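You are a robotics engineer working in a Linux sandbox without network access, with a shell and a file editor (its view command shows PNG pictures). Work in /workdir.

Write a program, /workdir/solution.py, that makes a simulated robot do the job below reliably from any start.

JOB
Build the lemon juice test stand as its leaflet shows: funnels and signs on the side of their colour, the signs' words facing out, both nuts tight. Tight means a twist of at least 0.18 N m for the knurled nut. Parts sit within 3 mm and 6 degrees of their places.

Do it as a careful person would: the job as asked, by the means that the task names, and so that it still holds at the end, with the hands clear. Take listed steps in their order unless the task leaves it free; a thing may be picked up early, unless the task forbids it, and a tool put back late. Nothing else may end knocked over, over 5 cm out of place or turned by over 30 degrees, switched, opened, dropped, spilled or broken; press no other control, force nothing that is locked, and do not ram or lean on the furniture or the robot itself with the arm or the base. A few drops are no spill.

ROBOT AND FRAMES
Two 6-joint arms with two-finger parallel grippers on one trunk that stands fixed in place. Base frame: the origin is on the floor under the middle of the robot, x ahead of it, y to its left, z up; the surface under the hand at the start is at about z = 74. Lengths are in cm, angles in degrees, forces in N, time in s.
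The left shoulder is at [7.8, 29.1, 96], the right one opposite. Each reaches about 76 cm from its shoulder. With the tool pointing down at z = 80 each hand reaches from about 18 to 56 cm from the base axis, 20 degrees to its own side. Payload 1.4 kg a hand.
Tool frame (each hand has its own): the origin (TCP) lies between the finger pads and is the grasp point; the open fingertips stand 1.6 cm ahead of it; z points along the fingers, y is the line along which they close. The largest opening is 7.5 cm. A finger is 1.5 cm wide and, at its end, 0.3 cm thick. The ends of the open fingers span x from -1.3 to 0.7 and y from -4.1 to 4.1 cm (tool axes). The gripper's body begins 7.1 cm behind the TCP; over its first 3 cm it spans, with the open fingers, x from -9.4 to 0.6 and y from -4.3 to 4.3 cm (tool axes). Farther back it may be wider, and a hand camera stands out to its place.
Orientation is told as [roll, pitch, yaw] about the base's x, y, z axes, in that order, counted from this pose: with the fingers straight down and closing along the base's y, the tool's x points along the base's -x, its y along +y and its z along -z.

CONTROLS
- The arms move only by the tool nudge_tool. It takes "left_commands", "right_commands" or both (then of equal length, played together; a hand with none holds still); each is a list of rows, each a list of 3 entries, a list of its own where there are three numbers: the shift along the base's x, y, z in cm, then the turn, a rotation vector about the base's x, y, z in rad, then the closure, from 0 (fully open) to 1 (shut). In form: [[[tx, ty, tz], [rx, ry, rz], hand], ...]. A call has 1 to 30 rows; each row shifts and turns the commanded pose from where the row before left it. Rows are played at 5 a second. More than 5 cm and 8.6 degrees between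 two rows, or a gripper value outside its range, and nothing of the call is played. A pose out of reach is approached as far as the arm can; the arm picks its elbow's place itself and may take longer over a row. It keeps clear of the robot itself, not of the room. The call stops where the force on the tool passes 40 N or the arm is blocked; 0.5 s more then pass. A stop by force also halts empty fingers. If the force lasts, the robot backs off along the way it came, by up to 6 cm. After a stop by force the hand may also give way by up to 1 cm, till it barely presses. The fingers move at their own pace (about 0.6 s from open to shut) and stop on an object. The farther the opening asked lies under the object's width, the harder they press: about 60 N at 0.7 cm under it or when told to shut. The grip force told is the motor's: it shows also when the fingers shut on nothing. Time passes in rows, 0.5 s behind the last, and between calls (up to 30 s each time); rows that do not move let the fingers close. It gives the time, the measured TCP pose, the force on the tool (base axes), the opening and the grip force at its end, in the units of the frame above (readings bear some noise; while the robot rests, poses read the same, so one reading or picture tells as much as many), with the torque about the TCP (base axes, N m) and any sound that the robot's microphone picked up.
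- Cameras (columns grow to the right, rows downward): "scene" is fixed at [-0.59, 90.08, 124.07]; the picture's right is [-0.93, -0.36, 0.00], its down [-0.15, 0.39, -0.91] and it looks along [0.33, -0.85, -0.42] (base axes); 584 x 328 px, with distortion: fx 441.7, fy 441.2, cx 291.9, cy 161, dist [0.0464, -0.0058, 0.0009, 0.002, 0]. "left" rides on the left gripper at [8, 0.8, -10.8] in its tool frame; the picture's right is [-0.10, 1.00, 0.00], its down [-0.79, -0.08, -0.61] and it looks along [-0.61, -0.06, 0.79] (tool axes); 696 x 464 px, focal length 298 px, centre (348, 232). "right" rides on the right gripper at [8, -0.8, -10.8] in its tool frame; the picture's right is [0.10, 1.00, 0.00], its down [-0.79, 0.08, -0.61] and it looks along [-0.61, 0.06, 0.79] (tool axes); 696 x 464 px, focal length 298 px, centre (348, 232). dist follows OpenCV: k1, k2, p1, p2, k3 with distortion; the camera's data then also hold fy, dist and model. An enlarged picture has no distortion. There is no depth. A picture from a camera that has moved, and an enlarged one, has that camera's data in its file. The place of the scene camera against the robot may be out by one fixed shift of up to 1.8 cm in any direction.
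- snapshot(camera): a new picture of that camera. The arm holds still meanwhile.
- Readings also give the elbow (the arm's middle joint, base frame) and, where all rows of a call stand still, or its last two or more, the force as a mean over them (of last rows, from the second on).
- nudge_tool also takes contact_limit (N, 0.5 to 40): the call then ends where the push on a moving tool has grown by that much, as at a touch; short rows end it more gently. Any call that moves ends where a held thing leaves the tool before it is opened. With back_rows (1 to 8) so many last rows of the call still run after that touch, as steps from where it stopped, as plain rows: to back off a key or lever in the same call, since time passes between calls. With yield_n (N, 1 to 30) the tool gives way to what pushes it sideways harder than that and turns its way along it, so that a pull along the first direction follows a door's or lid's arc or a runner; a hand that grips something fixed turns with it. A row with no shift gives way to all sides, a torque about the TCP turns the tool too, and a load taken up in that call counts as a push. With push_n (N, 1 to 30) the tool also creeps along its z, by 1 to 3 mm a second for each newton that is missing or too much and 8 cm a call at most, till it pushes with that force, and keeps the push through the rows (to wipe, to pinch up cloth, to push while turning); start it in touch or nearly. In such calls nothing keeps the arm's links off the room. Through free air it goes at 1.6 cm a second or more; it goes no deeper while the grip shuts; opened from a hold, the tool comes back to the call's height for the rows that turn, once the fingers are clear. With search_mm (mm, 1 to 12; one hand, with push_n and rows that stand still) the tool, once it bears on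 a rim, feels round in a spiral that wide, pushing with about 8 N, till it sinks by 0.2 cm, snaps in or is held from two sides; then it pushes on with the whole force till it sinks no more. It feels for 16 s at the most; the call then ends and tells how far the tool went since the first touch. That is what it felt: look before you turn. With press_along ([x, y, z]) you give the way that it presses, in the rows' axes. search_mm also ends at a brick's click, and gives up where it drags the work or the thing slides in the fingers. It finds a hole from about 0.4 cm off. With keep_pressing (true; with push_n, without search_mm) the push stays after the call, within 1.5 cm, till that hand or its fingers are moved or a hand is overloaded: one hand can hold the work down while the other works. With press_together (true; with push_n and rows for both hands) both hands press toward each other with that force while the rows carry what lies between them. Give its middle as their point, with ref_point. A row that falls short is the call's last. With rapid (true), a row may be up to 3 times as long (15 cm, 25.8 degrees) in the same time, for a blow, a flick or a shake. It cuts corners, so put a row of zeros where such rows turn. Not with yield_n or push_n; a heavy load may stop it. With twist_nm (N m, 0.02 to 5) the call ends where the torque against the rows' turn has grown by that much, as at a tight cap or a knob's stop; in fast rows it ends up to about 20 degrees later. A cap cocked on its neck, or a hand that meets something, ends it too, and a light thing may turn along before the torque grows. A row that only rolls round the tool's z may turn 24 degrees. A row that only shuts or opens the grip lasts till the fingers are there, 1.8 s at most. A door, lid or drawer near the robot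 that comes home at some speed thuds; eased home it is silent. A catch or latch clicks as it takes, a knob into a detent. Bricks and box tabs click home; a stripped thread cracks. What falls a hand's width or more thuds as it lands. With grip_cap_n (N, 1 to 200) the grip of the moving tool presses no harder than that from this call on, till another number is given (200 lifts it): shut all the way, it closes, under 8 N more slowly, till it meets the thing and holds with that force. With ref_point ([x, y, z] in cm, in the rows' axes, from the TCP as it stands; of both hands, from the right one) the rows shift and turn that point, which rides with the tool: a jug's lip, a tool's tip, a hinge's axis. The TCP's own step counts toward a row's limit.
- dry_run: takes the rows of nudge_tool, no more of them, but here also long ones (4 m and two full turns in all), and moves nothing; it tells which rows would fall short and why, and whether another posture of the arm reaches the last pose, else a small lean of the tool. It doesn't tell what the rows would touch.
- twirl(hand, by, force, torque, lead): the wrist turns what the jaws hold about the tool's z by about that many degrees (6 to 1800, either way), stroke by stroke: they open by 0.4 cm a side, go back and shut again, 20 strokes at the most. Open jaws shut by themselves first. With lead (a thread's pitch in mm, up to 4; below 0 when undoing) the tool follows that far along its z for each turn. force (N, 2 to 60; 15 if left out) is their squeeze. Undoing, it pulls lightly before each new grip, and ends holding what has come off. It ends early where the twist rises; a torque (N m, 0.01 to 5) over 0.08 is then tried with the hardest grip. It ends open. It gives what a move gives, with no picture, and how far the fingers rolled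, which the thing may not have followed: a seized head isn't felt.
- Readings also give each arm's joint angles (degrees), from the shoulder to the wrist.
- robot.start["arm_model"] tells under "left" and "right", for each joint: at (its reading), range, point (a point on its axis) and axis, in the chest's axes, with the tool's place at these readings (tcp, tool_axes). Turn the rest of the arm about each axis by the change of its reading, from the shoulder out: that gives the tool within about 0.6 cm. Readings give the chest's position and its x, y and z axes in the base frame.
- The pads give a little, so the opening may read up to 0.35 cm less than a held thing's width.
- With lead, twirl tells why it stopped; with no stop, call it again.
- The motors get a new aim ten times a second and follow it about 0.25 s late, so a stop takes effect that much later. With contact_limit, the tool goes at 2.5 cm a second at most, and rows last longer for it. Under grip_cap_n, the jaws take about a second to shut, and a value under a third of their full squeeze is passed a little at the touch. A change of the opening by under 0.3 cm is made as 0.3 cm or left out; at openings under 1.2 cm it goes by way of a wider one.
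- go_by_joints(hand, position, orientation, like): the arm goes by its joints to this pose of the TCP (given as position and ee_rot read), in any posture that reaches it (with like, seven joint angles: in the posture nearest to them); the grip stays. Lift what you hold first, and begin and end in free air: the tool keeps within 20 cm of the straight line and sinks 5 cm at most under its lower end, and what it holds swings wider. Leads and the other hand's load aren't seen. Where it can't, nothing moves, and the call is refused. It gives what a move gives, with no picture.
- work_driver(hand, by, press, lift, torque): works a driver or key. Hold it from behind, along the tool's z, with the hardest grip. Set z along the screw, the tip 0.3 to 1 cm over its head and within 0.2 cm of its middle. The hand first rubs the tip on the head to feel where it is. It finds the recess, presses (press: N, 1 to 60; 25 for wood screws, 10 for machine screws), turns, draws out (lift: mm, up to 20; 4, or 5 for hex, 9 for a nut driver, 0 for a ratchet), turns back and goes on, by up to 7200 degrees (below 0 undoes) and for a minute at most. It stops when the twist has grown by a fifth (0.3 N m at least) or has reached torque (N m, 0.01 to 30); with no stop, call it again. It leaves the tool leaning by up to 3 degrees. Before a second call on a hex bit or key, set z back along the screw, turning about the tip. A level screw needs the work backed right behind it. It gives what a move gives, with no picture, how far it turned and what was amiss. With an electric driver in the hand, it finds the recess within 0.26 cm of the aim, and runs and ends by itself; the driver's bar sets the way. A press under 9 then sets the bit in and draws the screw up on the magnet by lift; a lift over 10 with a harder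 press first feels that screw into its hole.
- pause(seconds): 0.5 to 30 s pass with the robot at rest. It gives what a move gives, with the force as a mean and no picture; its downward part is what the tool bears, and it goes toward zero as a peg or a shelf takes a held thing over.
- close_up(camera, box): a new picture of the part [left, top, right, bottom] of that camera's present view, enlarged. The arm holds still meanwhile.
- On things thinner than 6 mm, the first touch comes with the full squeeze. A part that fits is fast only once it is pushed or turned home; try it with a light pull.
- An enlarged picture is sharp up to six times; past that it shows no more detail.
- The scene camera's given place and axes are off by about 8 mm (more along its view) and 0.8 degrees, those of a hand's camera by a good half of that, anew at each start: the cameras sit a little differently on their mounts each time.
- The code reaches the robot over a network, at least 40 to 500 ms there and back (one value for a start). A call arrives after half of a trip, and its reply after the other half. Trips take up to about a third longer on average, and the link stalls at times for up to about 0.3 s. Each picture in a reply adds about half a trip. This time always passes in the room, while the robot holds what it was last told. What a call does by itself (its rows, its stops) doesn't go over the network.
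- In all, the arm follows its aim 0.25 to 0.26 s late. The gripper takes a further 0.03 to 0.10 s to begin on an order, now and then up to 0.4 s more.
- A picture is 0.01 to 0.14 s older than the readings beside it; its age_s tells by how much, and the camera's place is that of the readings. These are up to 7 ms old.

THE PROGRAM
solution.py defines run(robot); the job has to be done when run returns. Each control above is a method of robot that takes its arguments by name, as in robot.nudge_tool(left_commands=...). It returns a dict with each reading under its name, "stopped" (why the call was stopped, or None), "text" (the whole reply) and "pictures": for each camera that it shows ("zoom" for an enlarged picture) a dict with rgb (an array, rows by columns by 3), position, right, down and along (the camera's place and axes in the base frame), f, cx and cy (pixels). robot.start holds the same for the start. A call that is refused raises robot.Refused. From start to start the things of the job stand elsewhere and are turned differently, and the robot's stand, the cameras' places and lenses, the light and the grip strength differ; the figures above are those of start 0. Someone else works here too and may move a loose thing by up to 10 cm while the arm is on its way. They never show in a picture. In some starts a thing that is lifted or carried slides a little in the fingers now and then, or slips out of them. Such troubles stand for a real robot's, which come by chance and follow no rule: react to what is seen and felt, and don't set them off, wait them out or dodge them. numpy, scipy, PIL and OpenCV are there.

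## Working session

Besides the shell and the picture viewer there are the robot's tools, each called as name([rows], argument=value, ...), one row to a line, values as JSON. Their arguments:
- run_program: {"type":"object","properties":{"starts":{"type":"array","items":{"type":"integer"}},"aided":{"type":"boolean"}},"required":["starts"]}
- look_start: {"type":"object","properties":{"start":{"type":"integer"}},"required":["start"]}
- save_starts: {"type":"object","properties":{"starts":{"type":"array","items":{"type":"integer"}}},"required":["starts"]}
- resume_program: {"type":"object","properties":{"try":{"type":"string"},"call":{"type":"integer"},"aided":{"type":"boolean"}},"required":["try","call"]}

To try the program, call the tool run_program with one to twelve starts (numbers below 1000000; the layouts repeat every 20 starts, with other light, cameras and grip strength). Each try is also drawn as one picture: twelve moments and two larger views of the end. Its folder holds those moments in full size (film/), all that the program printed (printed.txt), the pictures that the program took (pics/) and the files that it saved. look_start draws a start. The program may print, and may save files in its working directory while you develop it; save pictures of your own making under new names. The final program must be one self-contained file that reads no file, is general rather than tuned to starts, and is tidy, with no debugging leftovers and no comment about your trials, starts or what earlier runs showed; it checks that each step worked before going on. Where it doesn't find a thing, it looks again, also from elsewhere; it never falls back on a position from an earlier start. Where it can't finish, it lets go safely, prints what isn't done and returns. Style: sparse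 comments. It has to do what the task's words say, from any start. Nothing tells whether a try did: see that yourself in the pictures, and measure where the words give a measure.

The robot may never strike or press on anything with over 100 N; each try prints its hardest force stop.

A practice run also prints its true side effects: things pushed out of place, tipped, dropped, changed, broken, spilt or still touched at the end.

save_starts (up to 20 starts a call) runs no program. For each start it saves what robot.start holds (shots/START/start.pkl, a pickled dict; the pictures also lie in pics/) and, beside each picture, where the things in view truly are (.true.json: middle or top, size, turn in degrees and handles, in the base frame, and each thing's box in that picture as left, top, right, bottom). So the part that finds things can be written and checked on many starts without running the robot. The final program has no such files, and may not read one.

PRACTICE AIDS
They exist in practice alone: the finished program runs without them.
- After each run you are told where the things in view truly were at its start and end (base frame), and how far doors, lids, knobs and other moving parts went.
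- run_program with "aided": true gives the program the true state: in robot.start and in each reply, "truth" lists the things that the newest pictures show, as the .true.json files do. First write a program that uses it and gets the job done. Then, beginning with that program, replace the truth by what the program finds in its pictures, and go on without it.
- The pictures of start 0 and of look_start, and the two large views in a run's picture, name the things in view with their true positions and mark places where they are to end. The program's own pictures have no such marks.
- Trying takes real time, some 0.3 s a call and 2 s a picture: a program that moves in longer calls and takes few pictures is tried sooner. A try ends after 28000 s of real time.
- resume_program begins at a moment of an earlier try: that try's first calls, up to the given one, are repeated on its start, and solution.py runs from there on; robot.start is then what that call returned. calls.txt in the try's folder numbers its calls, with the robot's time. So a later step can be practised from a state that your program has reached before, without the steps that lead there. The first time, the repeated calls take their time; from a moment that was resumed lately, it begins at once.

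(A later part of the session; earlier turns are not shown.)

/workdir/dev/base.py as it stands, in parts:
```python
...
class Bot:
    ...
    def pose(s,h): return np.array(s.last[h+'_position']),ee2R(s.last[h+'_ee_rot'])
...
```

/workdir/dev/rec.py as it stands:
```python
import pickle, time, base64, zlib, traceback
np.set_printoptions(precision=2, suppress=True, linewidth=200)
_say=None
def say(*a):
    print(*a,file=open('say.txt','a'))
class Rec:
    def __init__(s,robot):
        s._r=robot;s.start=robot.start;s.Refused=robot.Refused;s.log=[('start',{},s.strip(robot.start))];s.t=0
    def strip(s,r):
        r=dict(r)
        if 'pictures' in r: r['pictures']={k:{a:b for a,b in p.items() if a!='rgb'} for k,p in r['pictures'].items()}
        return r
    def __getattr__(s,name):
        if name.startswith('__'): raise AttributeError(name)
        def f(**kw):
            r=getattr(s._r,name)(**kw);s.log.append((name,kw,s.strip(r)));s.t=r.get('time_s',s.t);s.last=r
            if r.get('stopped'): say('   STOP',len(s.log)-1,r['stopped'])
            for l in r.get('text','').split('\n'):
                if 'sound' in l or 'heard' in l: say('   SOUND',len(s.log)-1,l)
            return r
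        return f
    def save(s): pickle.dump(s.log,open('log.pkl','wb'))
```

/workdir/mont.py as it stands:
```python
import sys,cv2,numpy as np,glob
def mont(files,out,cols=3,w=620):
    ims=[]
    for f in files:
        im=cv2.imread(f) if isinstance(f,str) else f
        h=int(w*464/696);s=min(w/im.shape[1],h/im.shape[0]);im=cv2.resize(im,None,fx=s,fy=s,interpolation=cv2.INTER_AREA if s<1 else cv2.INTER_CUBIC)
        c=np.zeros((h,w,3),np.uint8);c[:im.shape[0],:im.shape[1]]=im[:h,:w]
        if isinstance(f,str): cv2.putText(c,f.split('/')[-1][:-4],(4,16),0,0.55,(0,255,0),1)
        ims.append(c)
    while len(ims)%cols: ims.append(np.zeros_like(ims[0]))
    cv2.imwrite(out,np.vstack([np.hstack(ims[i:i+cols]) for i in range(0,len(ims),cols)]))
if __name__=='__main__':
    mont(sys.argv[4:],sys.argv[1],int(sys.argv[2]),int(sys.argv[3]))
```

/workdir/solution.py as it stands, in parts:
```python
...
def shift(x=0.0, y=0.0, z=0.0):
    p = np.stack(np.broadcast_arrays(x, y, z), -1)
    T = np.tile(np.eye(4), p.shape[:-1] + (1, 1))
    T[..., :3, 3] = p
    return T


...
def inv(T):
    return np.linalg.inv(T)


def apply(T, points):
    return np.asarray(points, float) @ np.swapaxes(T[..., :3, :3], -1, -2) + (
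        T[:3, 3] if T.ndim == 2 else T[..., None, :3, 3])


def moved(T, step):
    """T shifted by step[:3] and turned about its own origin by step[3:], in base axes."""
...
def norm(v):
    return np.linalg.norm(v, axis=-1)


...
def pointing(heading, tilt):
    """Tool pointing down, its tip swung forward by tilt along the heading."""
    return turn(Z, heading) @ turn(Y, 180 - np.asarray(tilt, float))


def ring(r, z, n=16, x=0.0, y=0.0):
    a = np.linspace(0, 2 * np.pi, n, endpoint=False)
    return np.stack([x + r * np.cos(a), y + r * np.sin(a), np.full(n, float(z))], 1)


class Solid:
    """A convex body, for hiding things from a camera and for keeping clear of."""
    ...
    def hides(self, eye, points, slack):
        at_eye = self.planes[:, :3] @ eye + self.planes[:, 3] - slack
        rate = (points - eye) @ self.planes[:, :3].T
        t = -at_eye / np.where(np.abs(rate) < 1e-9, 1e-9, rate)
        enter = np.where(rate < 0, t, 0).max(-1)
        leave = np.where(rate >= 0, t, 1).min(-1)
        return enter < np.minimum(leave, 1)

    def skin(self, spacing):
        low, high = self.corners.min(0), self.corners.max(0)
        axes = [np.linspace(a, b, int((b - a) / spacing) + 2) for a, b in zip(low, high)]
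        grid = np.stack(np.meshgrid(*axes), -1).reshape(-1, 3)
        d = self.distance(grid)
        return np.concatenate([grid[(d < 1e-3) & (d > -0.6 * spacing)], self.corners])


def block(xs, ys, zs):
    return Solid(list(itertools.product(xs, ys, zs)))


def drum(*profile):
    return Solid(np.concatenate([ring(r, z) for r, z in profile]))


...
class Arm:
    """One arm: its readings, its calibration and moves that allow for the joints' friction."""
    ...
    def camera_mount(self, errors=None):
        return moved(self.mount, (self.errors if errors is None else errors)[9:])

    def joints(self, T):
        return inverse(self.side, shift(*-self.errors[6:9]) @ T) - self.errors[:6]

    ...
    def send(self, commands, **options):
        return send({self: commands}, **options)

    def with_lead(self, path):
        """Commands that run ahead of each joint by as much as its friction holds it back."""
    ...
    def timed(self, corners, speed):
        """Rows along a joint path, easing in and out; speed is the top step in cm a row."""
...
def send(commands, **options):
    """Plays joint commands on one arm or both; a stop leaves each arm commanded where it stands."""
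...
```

View /workdir/v/a.png

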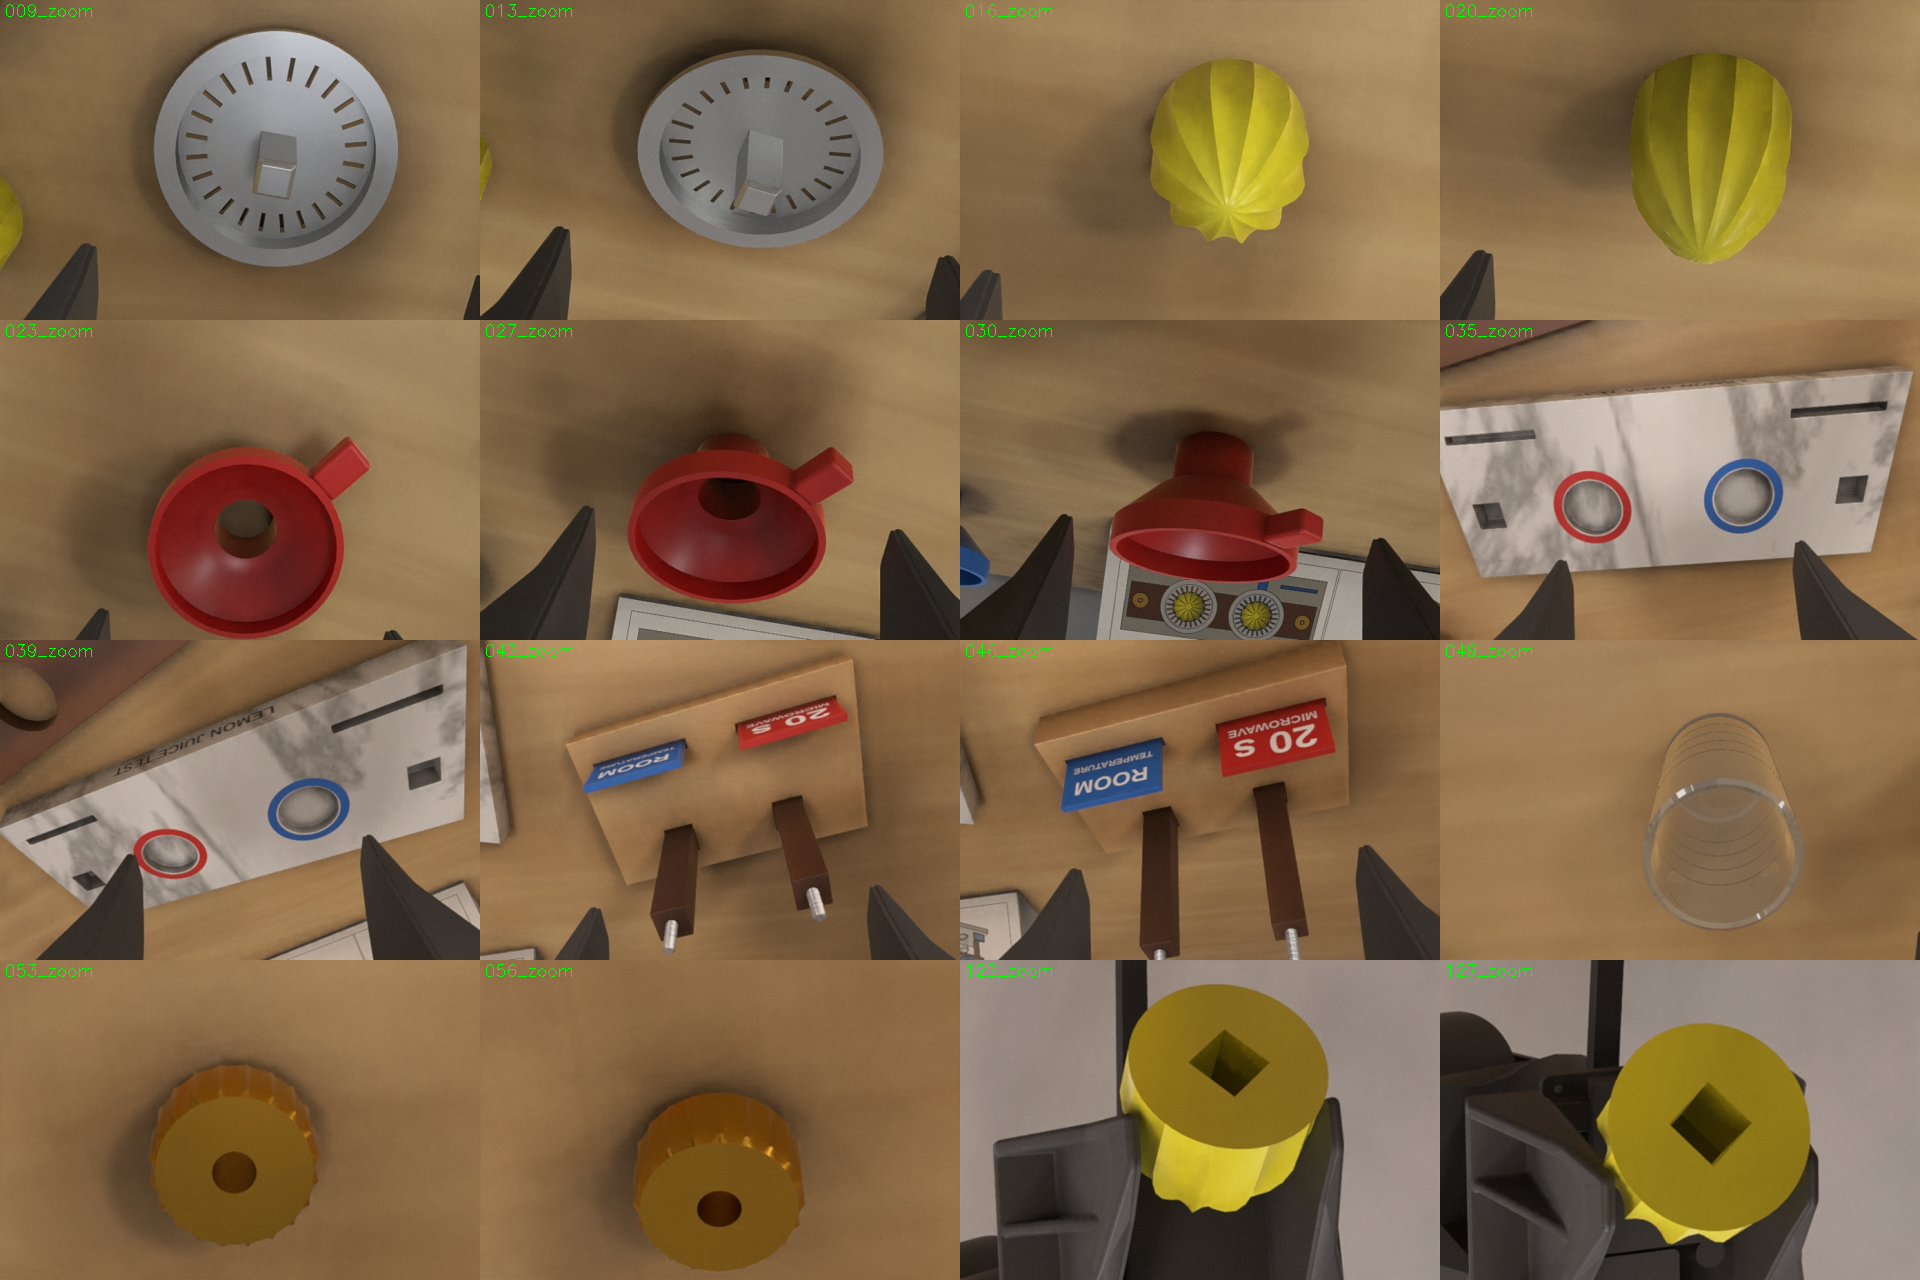

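```bash
cd /workdir && cat > src/c_shapes.py <<'EOF'
# ---------------------------------------------------------------- shapes of the parts and of the hand

def edge(a, b, n, inset=0.1):
    """Edge samples: rows of a point and the direction of the edge there."""
    a, b = np.array(a, float), np.array(b, float)
    points = a + np.linspace(inset, 1 - inset, n)[:, None] * (b - a)
    return np.hstack([points, np.tile((b - a) / norm(b - a), (n, 1))])


def frame(hx, hy, z, counts, x=0.0, y=0.0):
    c = [(x - hx, y - hy, z), (x + hx, y - hy, z), (x + hx, y + hy, z), (x - hx, y + hy, z)]
    return np.vstack([edge(c[i], c[(i + 1) % 4], counts[i % 2]) for i in range(4)])


def uprights(hx, hy, z0, z1, n, x=0.0, y=0.0):
    return np.vstack([edge((x + i * hx, y + j * hy, z0), (x + i * hx, y + j * hy, z1), n)
                      for i in (-1, 1) for j in (-1, 1)])


def circle(r, z, n, x=0.0, y=0.0):
    return np.hstack([ring(r, z, n, x, y), ring(1, 0, n)[:, [1, 0, 2]] * [-1, 1, 0]])


def grid(xs, ys, zs):
    return np.array(list(itertools.product(xs, ys, zs)), float)


class Shape:
    """A part with its origin in the middle of its foot. flanks are round walls, as (r0, z0, r1, z1);
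    spots are places that show its colour; it looks the same after a turn by period (0: any turn)."""

    def __init__(self, solids, edges, spots, flanks=(), period=0):
        self.solids, self.edges, self.spots = solids, np.vstack(edges), spots
        self.flanks, self.period = flanks, period
        corners = np.vstack([s.corners for s in solids])
        self.height, self.radius = corners[:, 2].max(), norm(corners[:, :2]).max()
        self.skin = np.vstack([s.skin(1.3) for s in solids])

    def outline(self, eye):
        found = [self.edges]
        for r0, z0, r1, z1 in self.flanks:
            c = (r0 + (r1 - r0) / (z1 - z0) * (eye[2] - z0)) / max(norm(eye[:2]), 1e-6)
            if abs(c) < 0.95:
                for a in np.arctan2(eye[1], eye[0]) + np.arccos(c) * np.array([1, -1]):
                    u = np.array([np.cos(a), np.sin(a)])
                    found.append(edge([*r0 * u, z0], [*r1 * u, z1], int(2.5 * np.hypot(z1 - z0, r1 - r0)) + 1))
        return np.vstack(found)


SLAB_TOP, SLOT_X, SLOT_Y, SOCKET_X, RING_X, ROW_Y = 2.2, 10.8, -4.2, 12.5, 5.2, 1.0
POST_WOOD, POST_TOP, BRIDGE_TOP, FUNNEL_TOP, NUT_TOP = 11.8, 14.0, 1.2, 5.4, 1.6
CONE_PROFILE = [(2.2, 0), (2.25, 1.5), (2.05, 2.8), (1.45, 4.1), (0.5, 5.1)]


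def make_shapes():
    both = (-1, 1)
    slab = Shape(
        [block((-14.8, 14.8), (-6, 6), (0, SLAB_TOP))],
        [frame(14.8, 6, SLAB_TOP, (36, 14))]
        + [frame(2.86, 0.26, SLAB_TOP, (9, 1), s * SLOT_X, SLOT_Y) for s in both]
        + [frame(0.945, 0.945, SLAB_TOP, (4, 4), s * SOCKET_X, ROW_Y) for s in both]
        + [circle(r, SLAB_TOP, 28, s * RING_X, ROW_Y) for s in both for r in (2.675, 2.13)],
        grid((-13.8, -9.5, -1.5, 1.5, 9.5, 13.8), (-5.3, -2, 4.8), [SLAB_TOP]), period=360)
    bridge = Shape(
        [block((-14.2, 14.2), (-2.8, 2.8), (0, BRIDGE_TOP))],
        [frame(14.2, 2.8, z, (30, 8)) for z in (0, BRIDGE_TOP)]
        + [circle(r, BRIDGE_TOP, n, s * x, 0) for s in both for r, x, n in ((1.85, RING_X, 28), (0.37, SOCKET_X, 10))],
        grid((-13.5, -11, -8.5, -2, 0, 2, 8.5, 11, 13.5), (-2.1, 0, 2.1), [BRIDGE_TOP]), period=180)
    sign = Shape(
        [block((-2.8, 2.8), (-0.2, 0.2), (0, 4.6))],
        [frame(2.8, 0.2, 4.6, (12, 1)), uprights(2.8, 0.2, 0.1, 4.6, 10), frame(2.7, 0.1, 0, (10, 0))],
        np.vstack([grid((-2.4, -1.2, 0, 1.2, 2.4), [0], (1.5, 4.3)), grid((-2.5, 2.5), [0], (2.4, 3.4))]), period=360)
    post = Shape(
        [block((-0.9, 0.9), (-0.9, 0.9), (0, POST_WOOD)), drum((0.3, POST_WOOD), (0.3, POST_TOP))],
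        [uprights(0.9, 0.9, 0.1, POST_WOOD, 16), frame(0.9, 0.9, POST_WOOD, (4, 4)), frame(0.78, 0.78, 0, (4, 4))],
        grid([0], [0], np.linspace(3.5, 11, 10)), [(0.3, POST_WOOD, 0.3, POST_TOP)], 90)
    glass = Shape(
        [drum((1.9, 0), (2.2, 7.6))],
        [circle(2.2, 7.6, 40), circle(2.0, 7.6, 30), circle(1.9, 0, 36)],
        np.vstack([ring(1.2, z, 5) for z in (1.2, 3, 5, 6.8)]), [(1.9, 0, 2.2, 7.6)])
    nut = Shape(
        [drum((1.27, 0), (1.27, NUT_TOP))],
        [circle(1.24, NUT_TOP, 36), circle(0.345, NUT_TOP, 20), circle(1.25, 0, 36)],
        np.vstack([ring(0.8, NUT_TOP, 8), ring(0.6, 0.5, 4)]), [(1.27, 0, 1.27, NUT_TOP)])
    funnel = Shape(
        [drum((1.8, 0), (1.8, 2)), drum((1.8, 2), (4.25, 4.2), (4.25, FUNNEL_TOP)),
         block((-0.65, 0.65), (-6.15, -4.1), (4.3, FUNNEL_TOP))],
        [circle(4.25, FUNNEL_TOP, 48), circle(3.9, FUNNEL_TOP, 36), circle(4.25, 4.2, 36), circle(1.8, 0, 28),
         frame(0.65, 0.95, FUNNEL_TOP, (4, 6), 0, -5.2), frame(0.65, 0.95, 4.3, (4, 6), 0, -5.2)],
        ring(3.4, 5.0, 14), [(1.8, 0, 1.8, 2), (1.8, 2, 4.25, 4.2)], 360)
    sieve = Shape(
        [drum((3.8, 0), (4.3, 1.0), (4.3, 1.29)), block((-0.68, 0.68), (-0.68, 0.68), (1, 3.2))],
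        [circle(4.3, 1.29, 56), circle(3.54, 1.29, 40), frame(0.506, 0.506, 3.2, (4, 4)),
         uprights(0.68, 0.68, 1.3, 3.0, 5)],
        np.vstack([ring(3.9, 1.29, 12), ring(1.8, 0.5, 6)]), period=90)
    cone = Shape(
        [drum(*CONE_PROFILE, (0.1, 5.4))], [circle(2.2, 0, 48)],
        np.vstack([ring(1.6, 1, 6), ring(1.3, 3, 6), ring(0.3, 4.6, 2)]),
        [(*a, *b) for a, b in zip(CONE_PROFILE, CONE_PROFILE[1:])])
    rack = Shape(
        [block((-8.5, 8.5), (-5, 5), (0, 2.4))], [frame(8.5, 5, 2.4, (20, 12)), frame(8.5, 5, 0, (20, 12))],
        grid([0], [0], [2.4]), period=360)
    return dict(slab=slab, bridge=bridge, sign=sign, post=post, glass=glass, nut=nut,
                funnel=funnel, sieve=sieve, cone=cone, rack=rack)


SHAPES = make_shapes()


def finger_back(z):
    return -0.67 - 0.95 * (1.6 - z)


def finger_thickness(z):
    return np.interp(z, (-7.1, -6, -1, 1.6), (2.4, 2.2, 0.6, 0.25))


def finger_solid(z0, z1, s):
    return Solid([(x, s * y, z) for z in (z0, z1) for x in (finger_back(z), 0.6) for y in (0, finger_thickness(z))])


FINGERS = {s: [finger_solid(1.6, -1, s), finger_solid(-1, -7.1, s)] for s in (-1, 1)}
PALM = block((-9.4, 0.8), (-5.5, 5.5), (-13, -7))
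WRIST = block((-8.4, -0.4), (-4, 4), (-24, -13))


def hand_solids(T, opening):
    return [(PALM, T), (WRIST, T)] + [(f, T @ shift(y=s * opening / 2)) for s in (-1, 1) for f in FINGERS[s]]


def finger_edges(opening):
    """The outline of both fingertips as the hand's own camera sees it."""
    found = []
    for s in (-1, 1):
        y = s * opening / 2
        found += [edge((finger_back(1.6), y, 1.6), (finger_back(-2), y, -2), 14),
                  edge((finger_back(1.6), y, 1.6), (0.6, y, 1.6), 6, 0.2),
                  edge((0.6, y, 1.6), (0.6, y + s * 0.25, 1.6), 4, 0.35),
                  edge((0.6, y + s * 0.25, 1.6), (0.6, y + s * 0.6, -1), 12)]
    return np.vstack(found)


def hand_balls(side, opening):
    """Balls (x, y, z, radius, 1 for the fingers' ends) that fill the hand and its camera."""
    balls = []
    for z in (1.5, 0.7, -0.2, -1.2, -2.4, -3.8, -5.3):
        half = finger_thickness(z) / 2
        for x in np.linspace(0.6 - half, finger_back(z) + half, 2 if z > 1 else 3 if z > -2 else 4):
            balls += [(x, s * (opening / 2 + half), z, half, z > -2) for s in (-1, 1)]
    balls += [(x, y, z, 1.6, 0) for x in (-7.8, -5.5, -3.2, -0.9) for y in (-4.2, -1.4, 1.4, 4.2) for z in (-8.7, -11.2)]
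    balls += [(-4.4, 0, z, 4, 0) for z in (-13.5, -17)]
    balls += [(8.6, 0.8 * side, -11.6, 1.8, 0)] + [(8.6 - d, 0.8 * side, -11.6 - 0.45 * d, 0.9, 0) for d in (2, 4, 6, 8)]
    return np.array(balls)


class Part:
    def __init__(self, kind, pose, colour=None):
        self.kind, self.pose, self.colour = kind, pose, colour or kind
        self.shape = SHAPES[kind]
        self.name = f"{colour} {kind}" if colour else kind
        self.seat = None
        self.done = False

    def solids(self, pose=None):
        return [(s, self.pose if pose is None else pose) for s in self.shape.solids]


EOF
cat > src/d_vision.py <<'EOF'
# ---------------------------------------------------------------- fitting shapes to pictures

def sample(image, uv):
    uv = np.asarray(uv, np.float32)
    flat = uv.reshape(-1, 2)
    padded = np.resize(flat, (-(-len(flat) // 1000), 1000, 2))
    out = cv2.remap(image, padded, None, cv2.INTER_LINEAR, borderMode=cv2.BORDER_REPLICATE)
    return out.reshape((-1,) + image.shape[2:])[:len(flat)].reshape(uv.shape[:-1] + image.shape[2:])


class View:
    """A picture of a hand's camera, with the place it was taken from."""

    def __init__(self, picture, arm, hands):
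        self.rgb = picture["rgb"]
        self.f, self.centre = picture["f"], np.array([picture["cx"], picture["cy"]]) - 0.5
        self.arm, self.posture, self.hands = arm, arm.posture, hands
        self.set_pose(arm.tool @ arm.camera_mount())

    def set_pose(self, pose):
        self.pose, self.inverse, self.eye = pose, inv(pose), pose[:3, 3]

    def project(self, points):
        p = apply(self.inverse, points)
        return p[..., :2] / np.maximum(p[..., 2:], 0.5) * self.f + self.centre

    def inside(self, uv, border=3):
        return ((uv > border) & (uv < np.array(self.rgb.shape[1::-1]) - 1 - border)).all(-1)

    def sees(self, points, solids, slack=-0.15):
        seen = np.ones(len(points), bool)
        for solid, T in solids:
            back = inv(T)
            seen &= ~solid.hides(apply(back, self.eye), apply(back, points), -slack)
        return seen

    def scale(self, point):
        return self.f / norm(point - self.eye)

    def smooth(self):
        return cv2.GaussianBlur(self.rgb.astype(np.float32), (0, 0), 0.7)


class Fit:
    """Finds the pose at which a shape's edges lie on the edges in some views.

    The pose may depart from the guess by spread @ z, with z of unit variance.
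    """

    def __init__(self, shape, guess, spread, views, others=(), search=True, own_hand=True):
        self.shape, self.guess, self.views = shape, guess, views
        self.spread = np.diag(spread) if np.ndim(spread) == 1 else spread
        self.blockers = [list(others) + (v.hands if own_hand else []) for v in views]
        self.z = np.zeros(6)
        self.match, self.count = 0.0, 0
        if search:
            self.search()
        self.refine()
        self.pose = self.pose_at(self.z)

    def pose_at(self, z):
        return moved(self.guess, z @ self.spread.T)

    def samples(self, T):
        """For each view, the visible edge samples in the shape's frame."""
        found = []
        for view, blockers in zip(self.views, self.blockers):
            eye = apply(inv(T), view.eye)
            E = self.shape.outline(eye)
            for solid in self.shape.solids:
                E = E[~solid.hides(eye, E[:, :3], -0.04)]
            P = apply(T, E[:, :3])
            found.append(E[view.inside(view.project(P), 5) & view.sees(P, blockers, -0.1)])
        return found

    @staticmethod
    def across(view, T, E):
        u = view.project(apply(T, E[:, :3]))
        t = view.project(apply(T, E[:, :3] + 0.01 * E[:, 3:])) - u
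        t /= norm(t)[..., None] + 1e-12
        return u, t[..., ::-1] * [1, -1]

    def search(self):
        rng = np.random.default_rng(0)
        sets = [(v, E[::len(E) // 70 + 1]) for v, E in zip(self.views, self.samples(self.guess)) if len(E) > 8]
        if not sets:
            return
        maps = [self.edge_maps(v) for v, _ in sets]
        zs = np.vstack([np.zeros(6), rng.normal(size=(2500, 6)) * 1.15])
        for blur, keep in ((2.6, 40), (1.6, 12), (0.9, 1)):
            poses, score = self.pose_at(zs), 0
            for (view, E), (zoom, layers) in zip(sets, maps):
                u, n = self.across(view, poses, E)
                layer = np.round(np.arctan2(n[..., 1], n[..., 0]) * 8 / np.pi).astype(int) % 8
                soft = cv2.GaussianBlur(cv2.dilate(layers, np.ones((3, 3)), iterations=int(blur)), (0, 0), blur)
                pixel = np.clip(np.round((u + 0.5) * zoom - 0.5), 0, np.array(soft.shape[1::-1]) - 1).astype(int)
                score = score + soft[pixel[..., 1], pixel[..., 0], layer].sum(1)
            score = score / sum(len(E) for _, E in sets) - 0.003 * (zs ** 2).sum(1)
            best = zs[np.argsort(-score)[:keep]]
            jitter = min(0.4, 0.09 * blur / np.abs(self.spread[:3]).max())
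            zs = np.vstack([best, best[rng.integers(keep, size=1200)] + rng.normal(size=(1200, 6)) * jitter])
        self.z = best[0]

    def edge_maps(self, view):
        zoom = min(1.0, 10 / view.scale(self.guess[:3, 3]))
        image = cv2.resize(view.smooth(), None, fx=zoom, fy=zoom, interpolation=cv2.INTER_AREA)
        gy, gx = np.gradient(np.log(image + 15), axis=(0, 1))
        xx, xy, yy = (gx * gx).sum(-1), (gx * gy).sum(-1), (gy * gy).sum(-1)
        strength, way = np.sqrt(xx + yy), np.arctan2(2 * xy, xx - yy)
        facing = np.maximum(np.cos(way[..., None] - np.arange(8, dtype=np.float32) * np.float32(np.pi / 4)), 0)
        return zoom, (strength ** 2 / (strength ** 2 + 0.06 ** 2))[..., None] * facing

    def nearest_edges(self, image, u, n, reach):
        s = np.arange(-reach - 1, reach + 1.01, 0.5)
        along = n[:, ::-1] * [1, -1]
        line = sum(sample(image, (u + k * along)[:, None] + s[:, None] * n[:, None]) for k in (-2, -0.7, 0.7, 2)) / 4
        step = norm(line[:, 2:] - line[:, :-2])
        contrast = step / (norm(line[:, 1:-1]) + 25)
        s, rows = s[1:-1], np.arange(len(u))
        peak = (step[:, 1:-1] >= step[:, :-2]) & (step[:, 1:-1] >= step[:, 2:])
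        worth = np.sqrt(contrast[:, 1:-1]) * np.exp(-(s[1:-1] / reach) ** 2) * peak
        i = worth.argmax(1) + 1
        a, b, c = step[rows, i - 1], step[rows, i], step[rows, i + 1]
        offset = s[i] + 0.25 * np.clip((a - c) / np.minimum(a - 2 * b + c, -1e-6), -1, 1)
        strength = contrast[rows, i] * (worth.max(1) > 0)
        return offset, strength ** 2 / (strength ** 2 + 0.02 ** 2)

    def refine(self):
        images = [v.smooth() for v in self.views]
        for width in (0.3, 0.22, 0.15, 0.1, 0.07, 0.07):
            poses = self.pose_at(self.z + np.vstack([np.zeros(6), 1e-3 * np.eye(6)]))
            rows = []
            for view, image, E in zip(self.views, images, self.samples(poses[0])):
                if len(E):
                    u, n = self.across(view, poses, E)
                    scale = view.scale(poses[0, :3, 3])
                    reach = max(width * scale, 1.5 + 8 * width)
                    offset, weight = self.nearest_edges(image, u[0], n[0], reach)
                    slope = ((u[1:] - u[0]) * n[0]).sum(-1).T / 1e-3
                    noise = np.hypot(0.5, 0.015 * scale)
                    rows.append(np.column_stack([slope / noise, offset / noise, weight, np.full(len(E), reach / noise / 4)]))
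            if not rows:
                return
            rows = np.vstack(rows)
            A, b, weight, soft = rows[:, :6], rows[:, 6], rows[:, 7], rows[:, 8]
            dz = np.zeros(6)
            for _ in range(5):
                w = 0.3 * weight / (1 + ((b - A @ dz) / soft) ** 2)
                H = A.T @ (A * w[:, None]) + np.eye(6)
                dz = np.linalg.solve(H, A.T @ (w * b) - self.z)
            self.z = self.z + dz
            self.count = len(rows)
            self.match = float(np.mean(weight * np.exp(-0.5 * ((b - A @ dz) / 1.5) ** 2)))
            self.doubt = np.sqrt(np.diag(self.spread @ np.linalg.inv(H) @ self.spread.T))


def spread_in(frame_pose, pose, sigmas):
    """A spread given along the axes of, and about the origin of, another frame."""
    R, arm = frame_pose[:3, :3], pose[:3, 3] - frame_pose[:3, 3]
    L = np.zeros((6, 6))
    L[:3, :3], L[3:, 3:] = R, R
    L[:3, 3:] = np.radians(np.cross(R.T, arm).T)
    return L * sigmas


EOF
cat > dev/t2.py <<'EOF'
def run(robot):
    r=Rec(robot);shots=[]
    try:
        arms=Arm(r,'left'),Arm(r,'right')
        S=[t for t in robot.start['truth'] if t['name']=='marble slab'][0]['centre']
        for x,y,z,hd,t in((30,30,101,0,0),(36,34,104,12,28),(34,16,101,-22,8),(38,17,104,-12,28)):
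            send({a:a.with_lead(a.timed([a.joints(shift(x,y*a.side,z)@pointing(hd*a.side,t))],3.2)) for a in arms})
            for a in arms: r.snapshot(camera=a.name)
    finally: r.save()
EOF
cat src/[abcd]_*.py dev/rec.py dev/t2.py | sed "/S=\[t for/d" > solution.py; python3 -c "import solution"
```

```text
(no output)
```

run_program(starts=[13,0])

```text
start 13: the program ran to its end; ended at 14 s after 12 calls; force stops 0; side effects: none; picture: runs/017_start13/film.png
truly, at the start (base frame, cm): marble slab middle [63.7, 3.2, 75.1], turned 94.0 degrees; funnel bridge middle [47.8, 8.5, 74.6], turned -77.0 degrees; square post middle [65.9, 32.9, 81.4], turned -93.0 degrees; test glass middle [42.6, 30.5, 77.8], turned 28.0 degrees; blue sign middle [59.7, 25.2, 77.7], turned -93.0 degrees; blue funnel middle [68.9, -35.6, 76.7], turned 107.0 degrees; pip sieve middle [52.6, -24.9, 75.6], turned -69.0 degrees; reamer cone middle [45.6, -13.4, 76.7], turned -91.0 degrees; square post middle [65.5, 25.7, 81.4], turned -93.0 degrees; test glass middle [52.3, 35.1, 77.8], turned -139.0 degrees; red sign middle [60.1, 34.0, 77.7], turned -93.0 degrees; red funnel middle [67.7, -22.1, 76.7], turned 124.0 degrees; pip sieve middle [52.7, -43.4, 75.6], turned 151.0 degrees; reamer cone middle [35.3, -4.6, 76.7], turned -138.0 degrees; knurled nut middle [52.6, 27.6, 74.8], turned -127.0 degrees; knurled nut middle [42.7, 43.1, 74.8], turned -141.0 degrees
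truly, at the end (base frame, cm): marble slab middle [63.7, 3.2, 75.1], turned 94.0 degrees; funnel bridge middle [47.8, 8.5, 74.6], turned -77.0 degrees; square post middle [65.9, 32.9, 81.4], turned -93.0 degrees; test glass middle [42.6, 30.5, 77.8], turned 28.0 degrees; blue sign middle [59.7, 25.2, 77.7], turned -93.0 degrees; blue funnel middle [68.9, -35.6, 76.7], turned 107.0 degrees; pip sieve middle [52.6, -24.9, 75.6], turned -69.0 degrees; reamer cone middle [45.6, -13.4, 76.7], turned -91.0 degrees; square post middle [65.5, 25.7, 81.4], turned -93.0 degrees; test glass middle [52.3, 35.1, 77.8], turned -139.0 degrees; red sign middle [60.1, 34.0, 77.7], turned -93.0 degrees; red funnel middle [67.7, -22.1, 76.7], turned 124.0 degrees; pip sieve middle [52.7, -43.4, 75.6], turned 151.0 degrees; reamer cone middle [35.3, -4.6, 76.7], turned -138.0 degrees; knurled nut middle [52.6, 27.6, 74.8], turned -127.0 degrees; knurled nut middle [42.7, 43.1, 74.8], turned -141.0 degrees

start 0: the program ran to its end; ended at 15 s after 12 calls; force stops 0; side effects: none; picture: runs/017_start0/film.png
truly, at the start (base frame, cm): marble slab middle [44.0, 4.0, 75.1], turned -101.0 degrees; funnel bridge middle [30.9, 4.5, 74.6], turned -90.0 degrees; square post middle [52.0, 36.6, 81.4], turned -79.0 degrees; test glass middle [27.8, 44.2, 77.8], turned -43.0 degrees; blue sign middle [47.8, 27.7, 77.7], turned -79.0 degrees; blue funnel middle [66.7, -37.2, 76.7], turned -74.0 degrees; pip sieve middle [36.3, -21.1, 75.6], turned 177.0 degrees; reamer cone middle [21.5, 0.7, 76.7], turned 163.0 degrees; square post middle [53.3, 29.5, 81.4], turned -79.0 degrees; test glass middle [27.2, 35.1, 77.8], turned 159.0 degrees; red sign middle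 [46.1, 36.3, 77.7], turned -79.0 degrees; red funnel middle [53.4, -21.8, 76.7], turned -118.0 degrees; pip sieve middle [30.1, -34.3, 75.6], turned -23.0 degrees; reamer cone middle [40.6, -33.1, 76.7], turned -130.0 degrees; knurled nut middle [35.6, 23.3, 74.8], turned -103.0 degrees; knurled nut middle [23.8, 7.9, 74.8], turned 1.0 degrees
truly, at the end (base frame, cm): marble slab middle [44.0, 4.0, 75.1], turned -101.0 degrees; funnel bridge middle [30.9, 4.5, 74.6], turned -90.0 degrees; square post middle [52.0, 36.6, 81.4], turned -79.0 degrees; test glass middle [27.8, 44.2, 77.8], turned -43.0 degrees; blue sign middle [47.8, 27.7, 77.7], turned -79.0 degrees; blue funnel middle [66.7, -37.2, 76.7], turned -74.0 degrees; pip sieve middle [36.3, -21.1, 75.6], turned 177.0 degrees; reamer cone middle [21.5, 0.7, 76.7], turned 163.0 degrees; square post middle [53.3, 29.5, 81.4], turned -79.0 degrees; test glass middle [27.2, 35.1, 77.8], turned 159.0 degrees; red sign middle [46.1, 36.3, 77.7], turned -79.0 degrees; red funnel middle [53.4, -21.8, 76.7], turned -118.0 degrees; pip sieve middle [30.1, -34.3, 75.6], turned -23.0 degrees; reamer cone middle [40.6, -33.1, 76.7], turned -130.0 degrees; knurled nut middle [35.6, 23.3, 74.8], turned -103.0 degrees; knurled nut middle [23.8, 7.9, 74.8], turned 1.0 degrees
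```

```bash
cd /workdir && python3 mont.py v/a.png 4 480 $(ls runs/017_start13/pics/*.png | tail -8) $(ls runs/017_start0/pics/*.png | tail -8)
```

```text
(no output)
```

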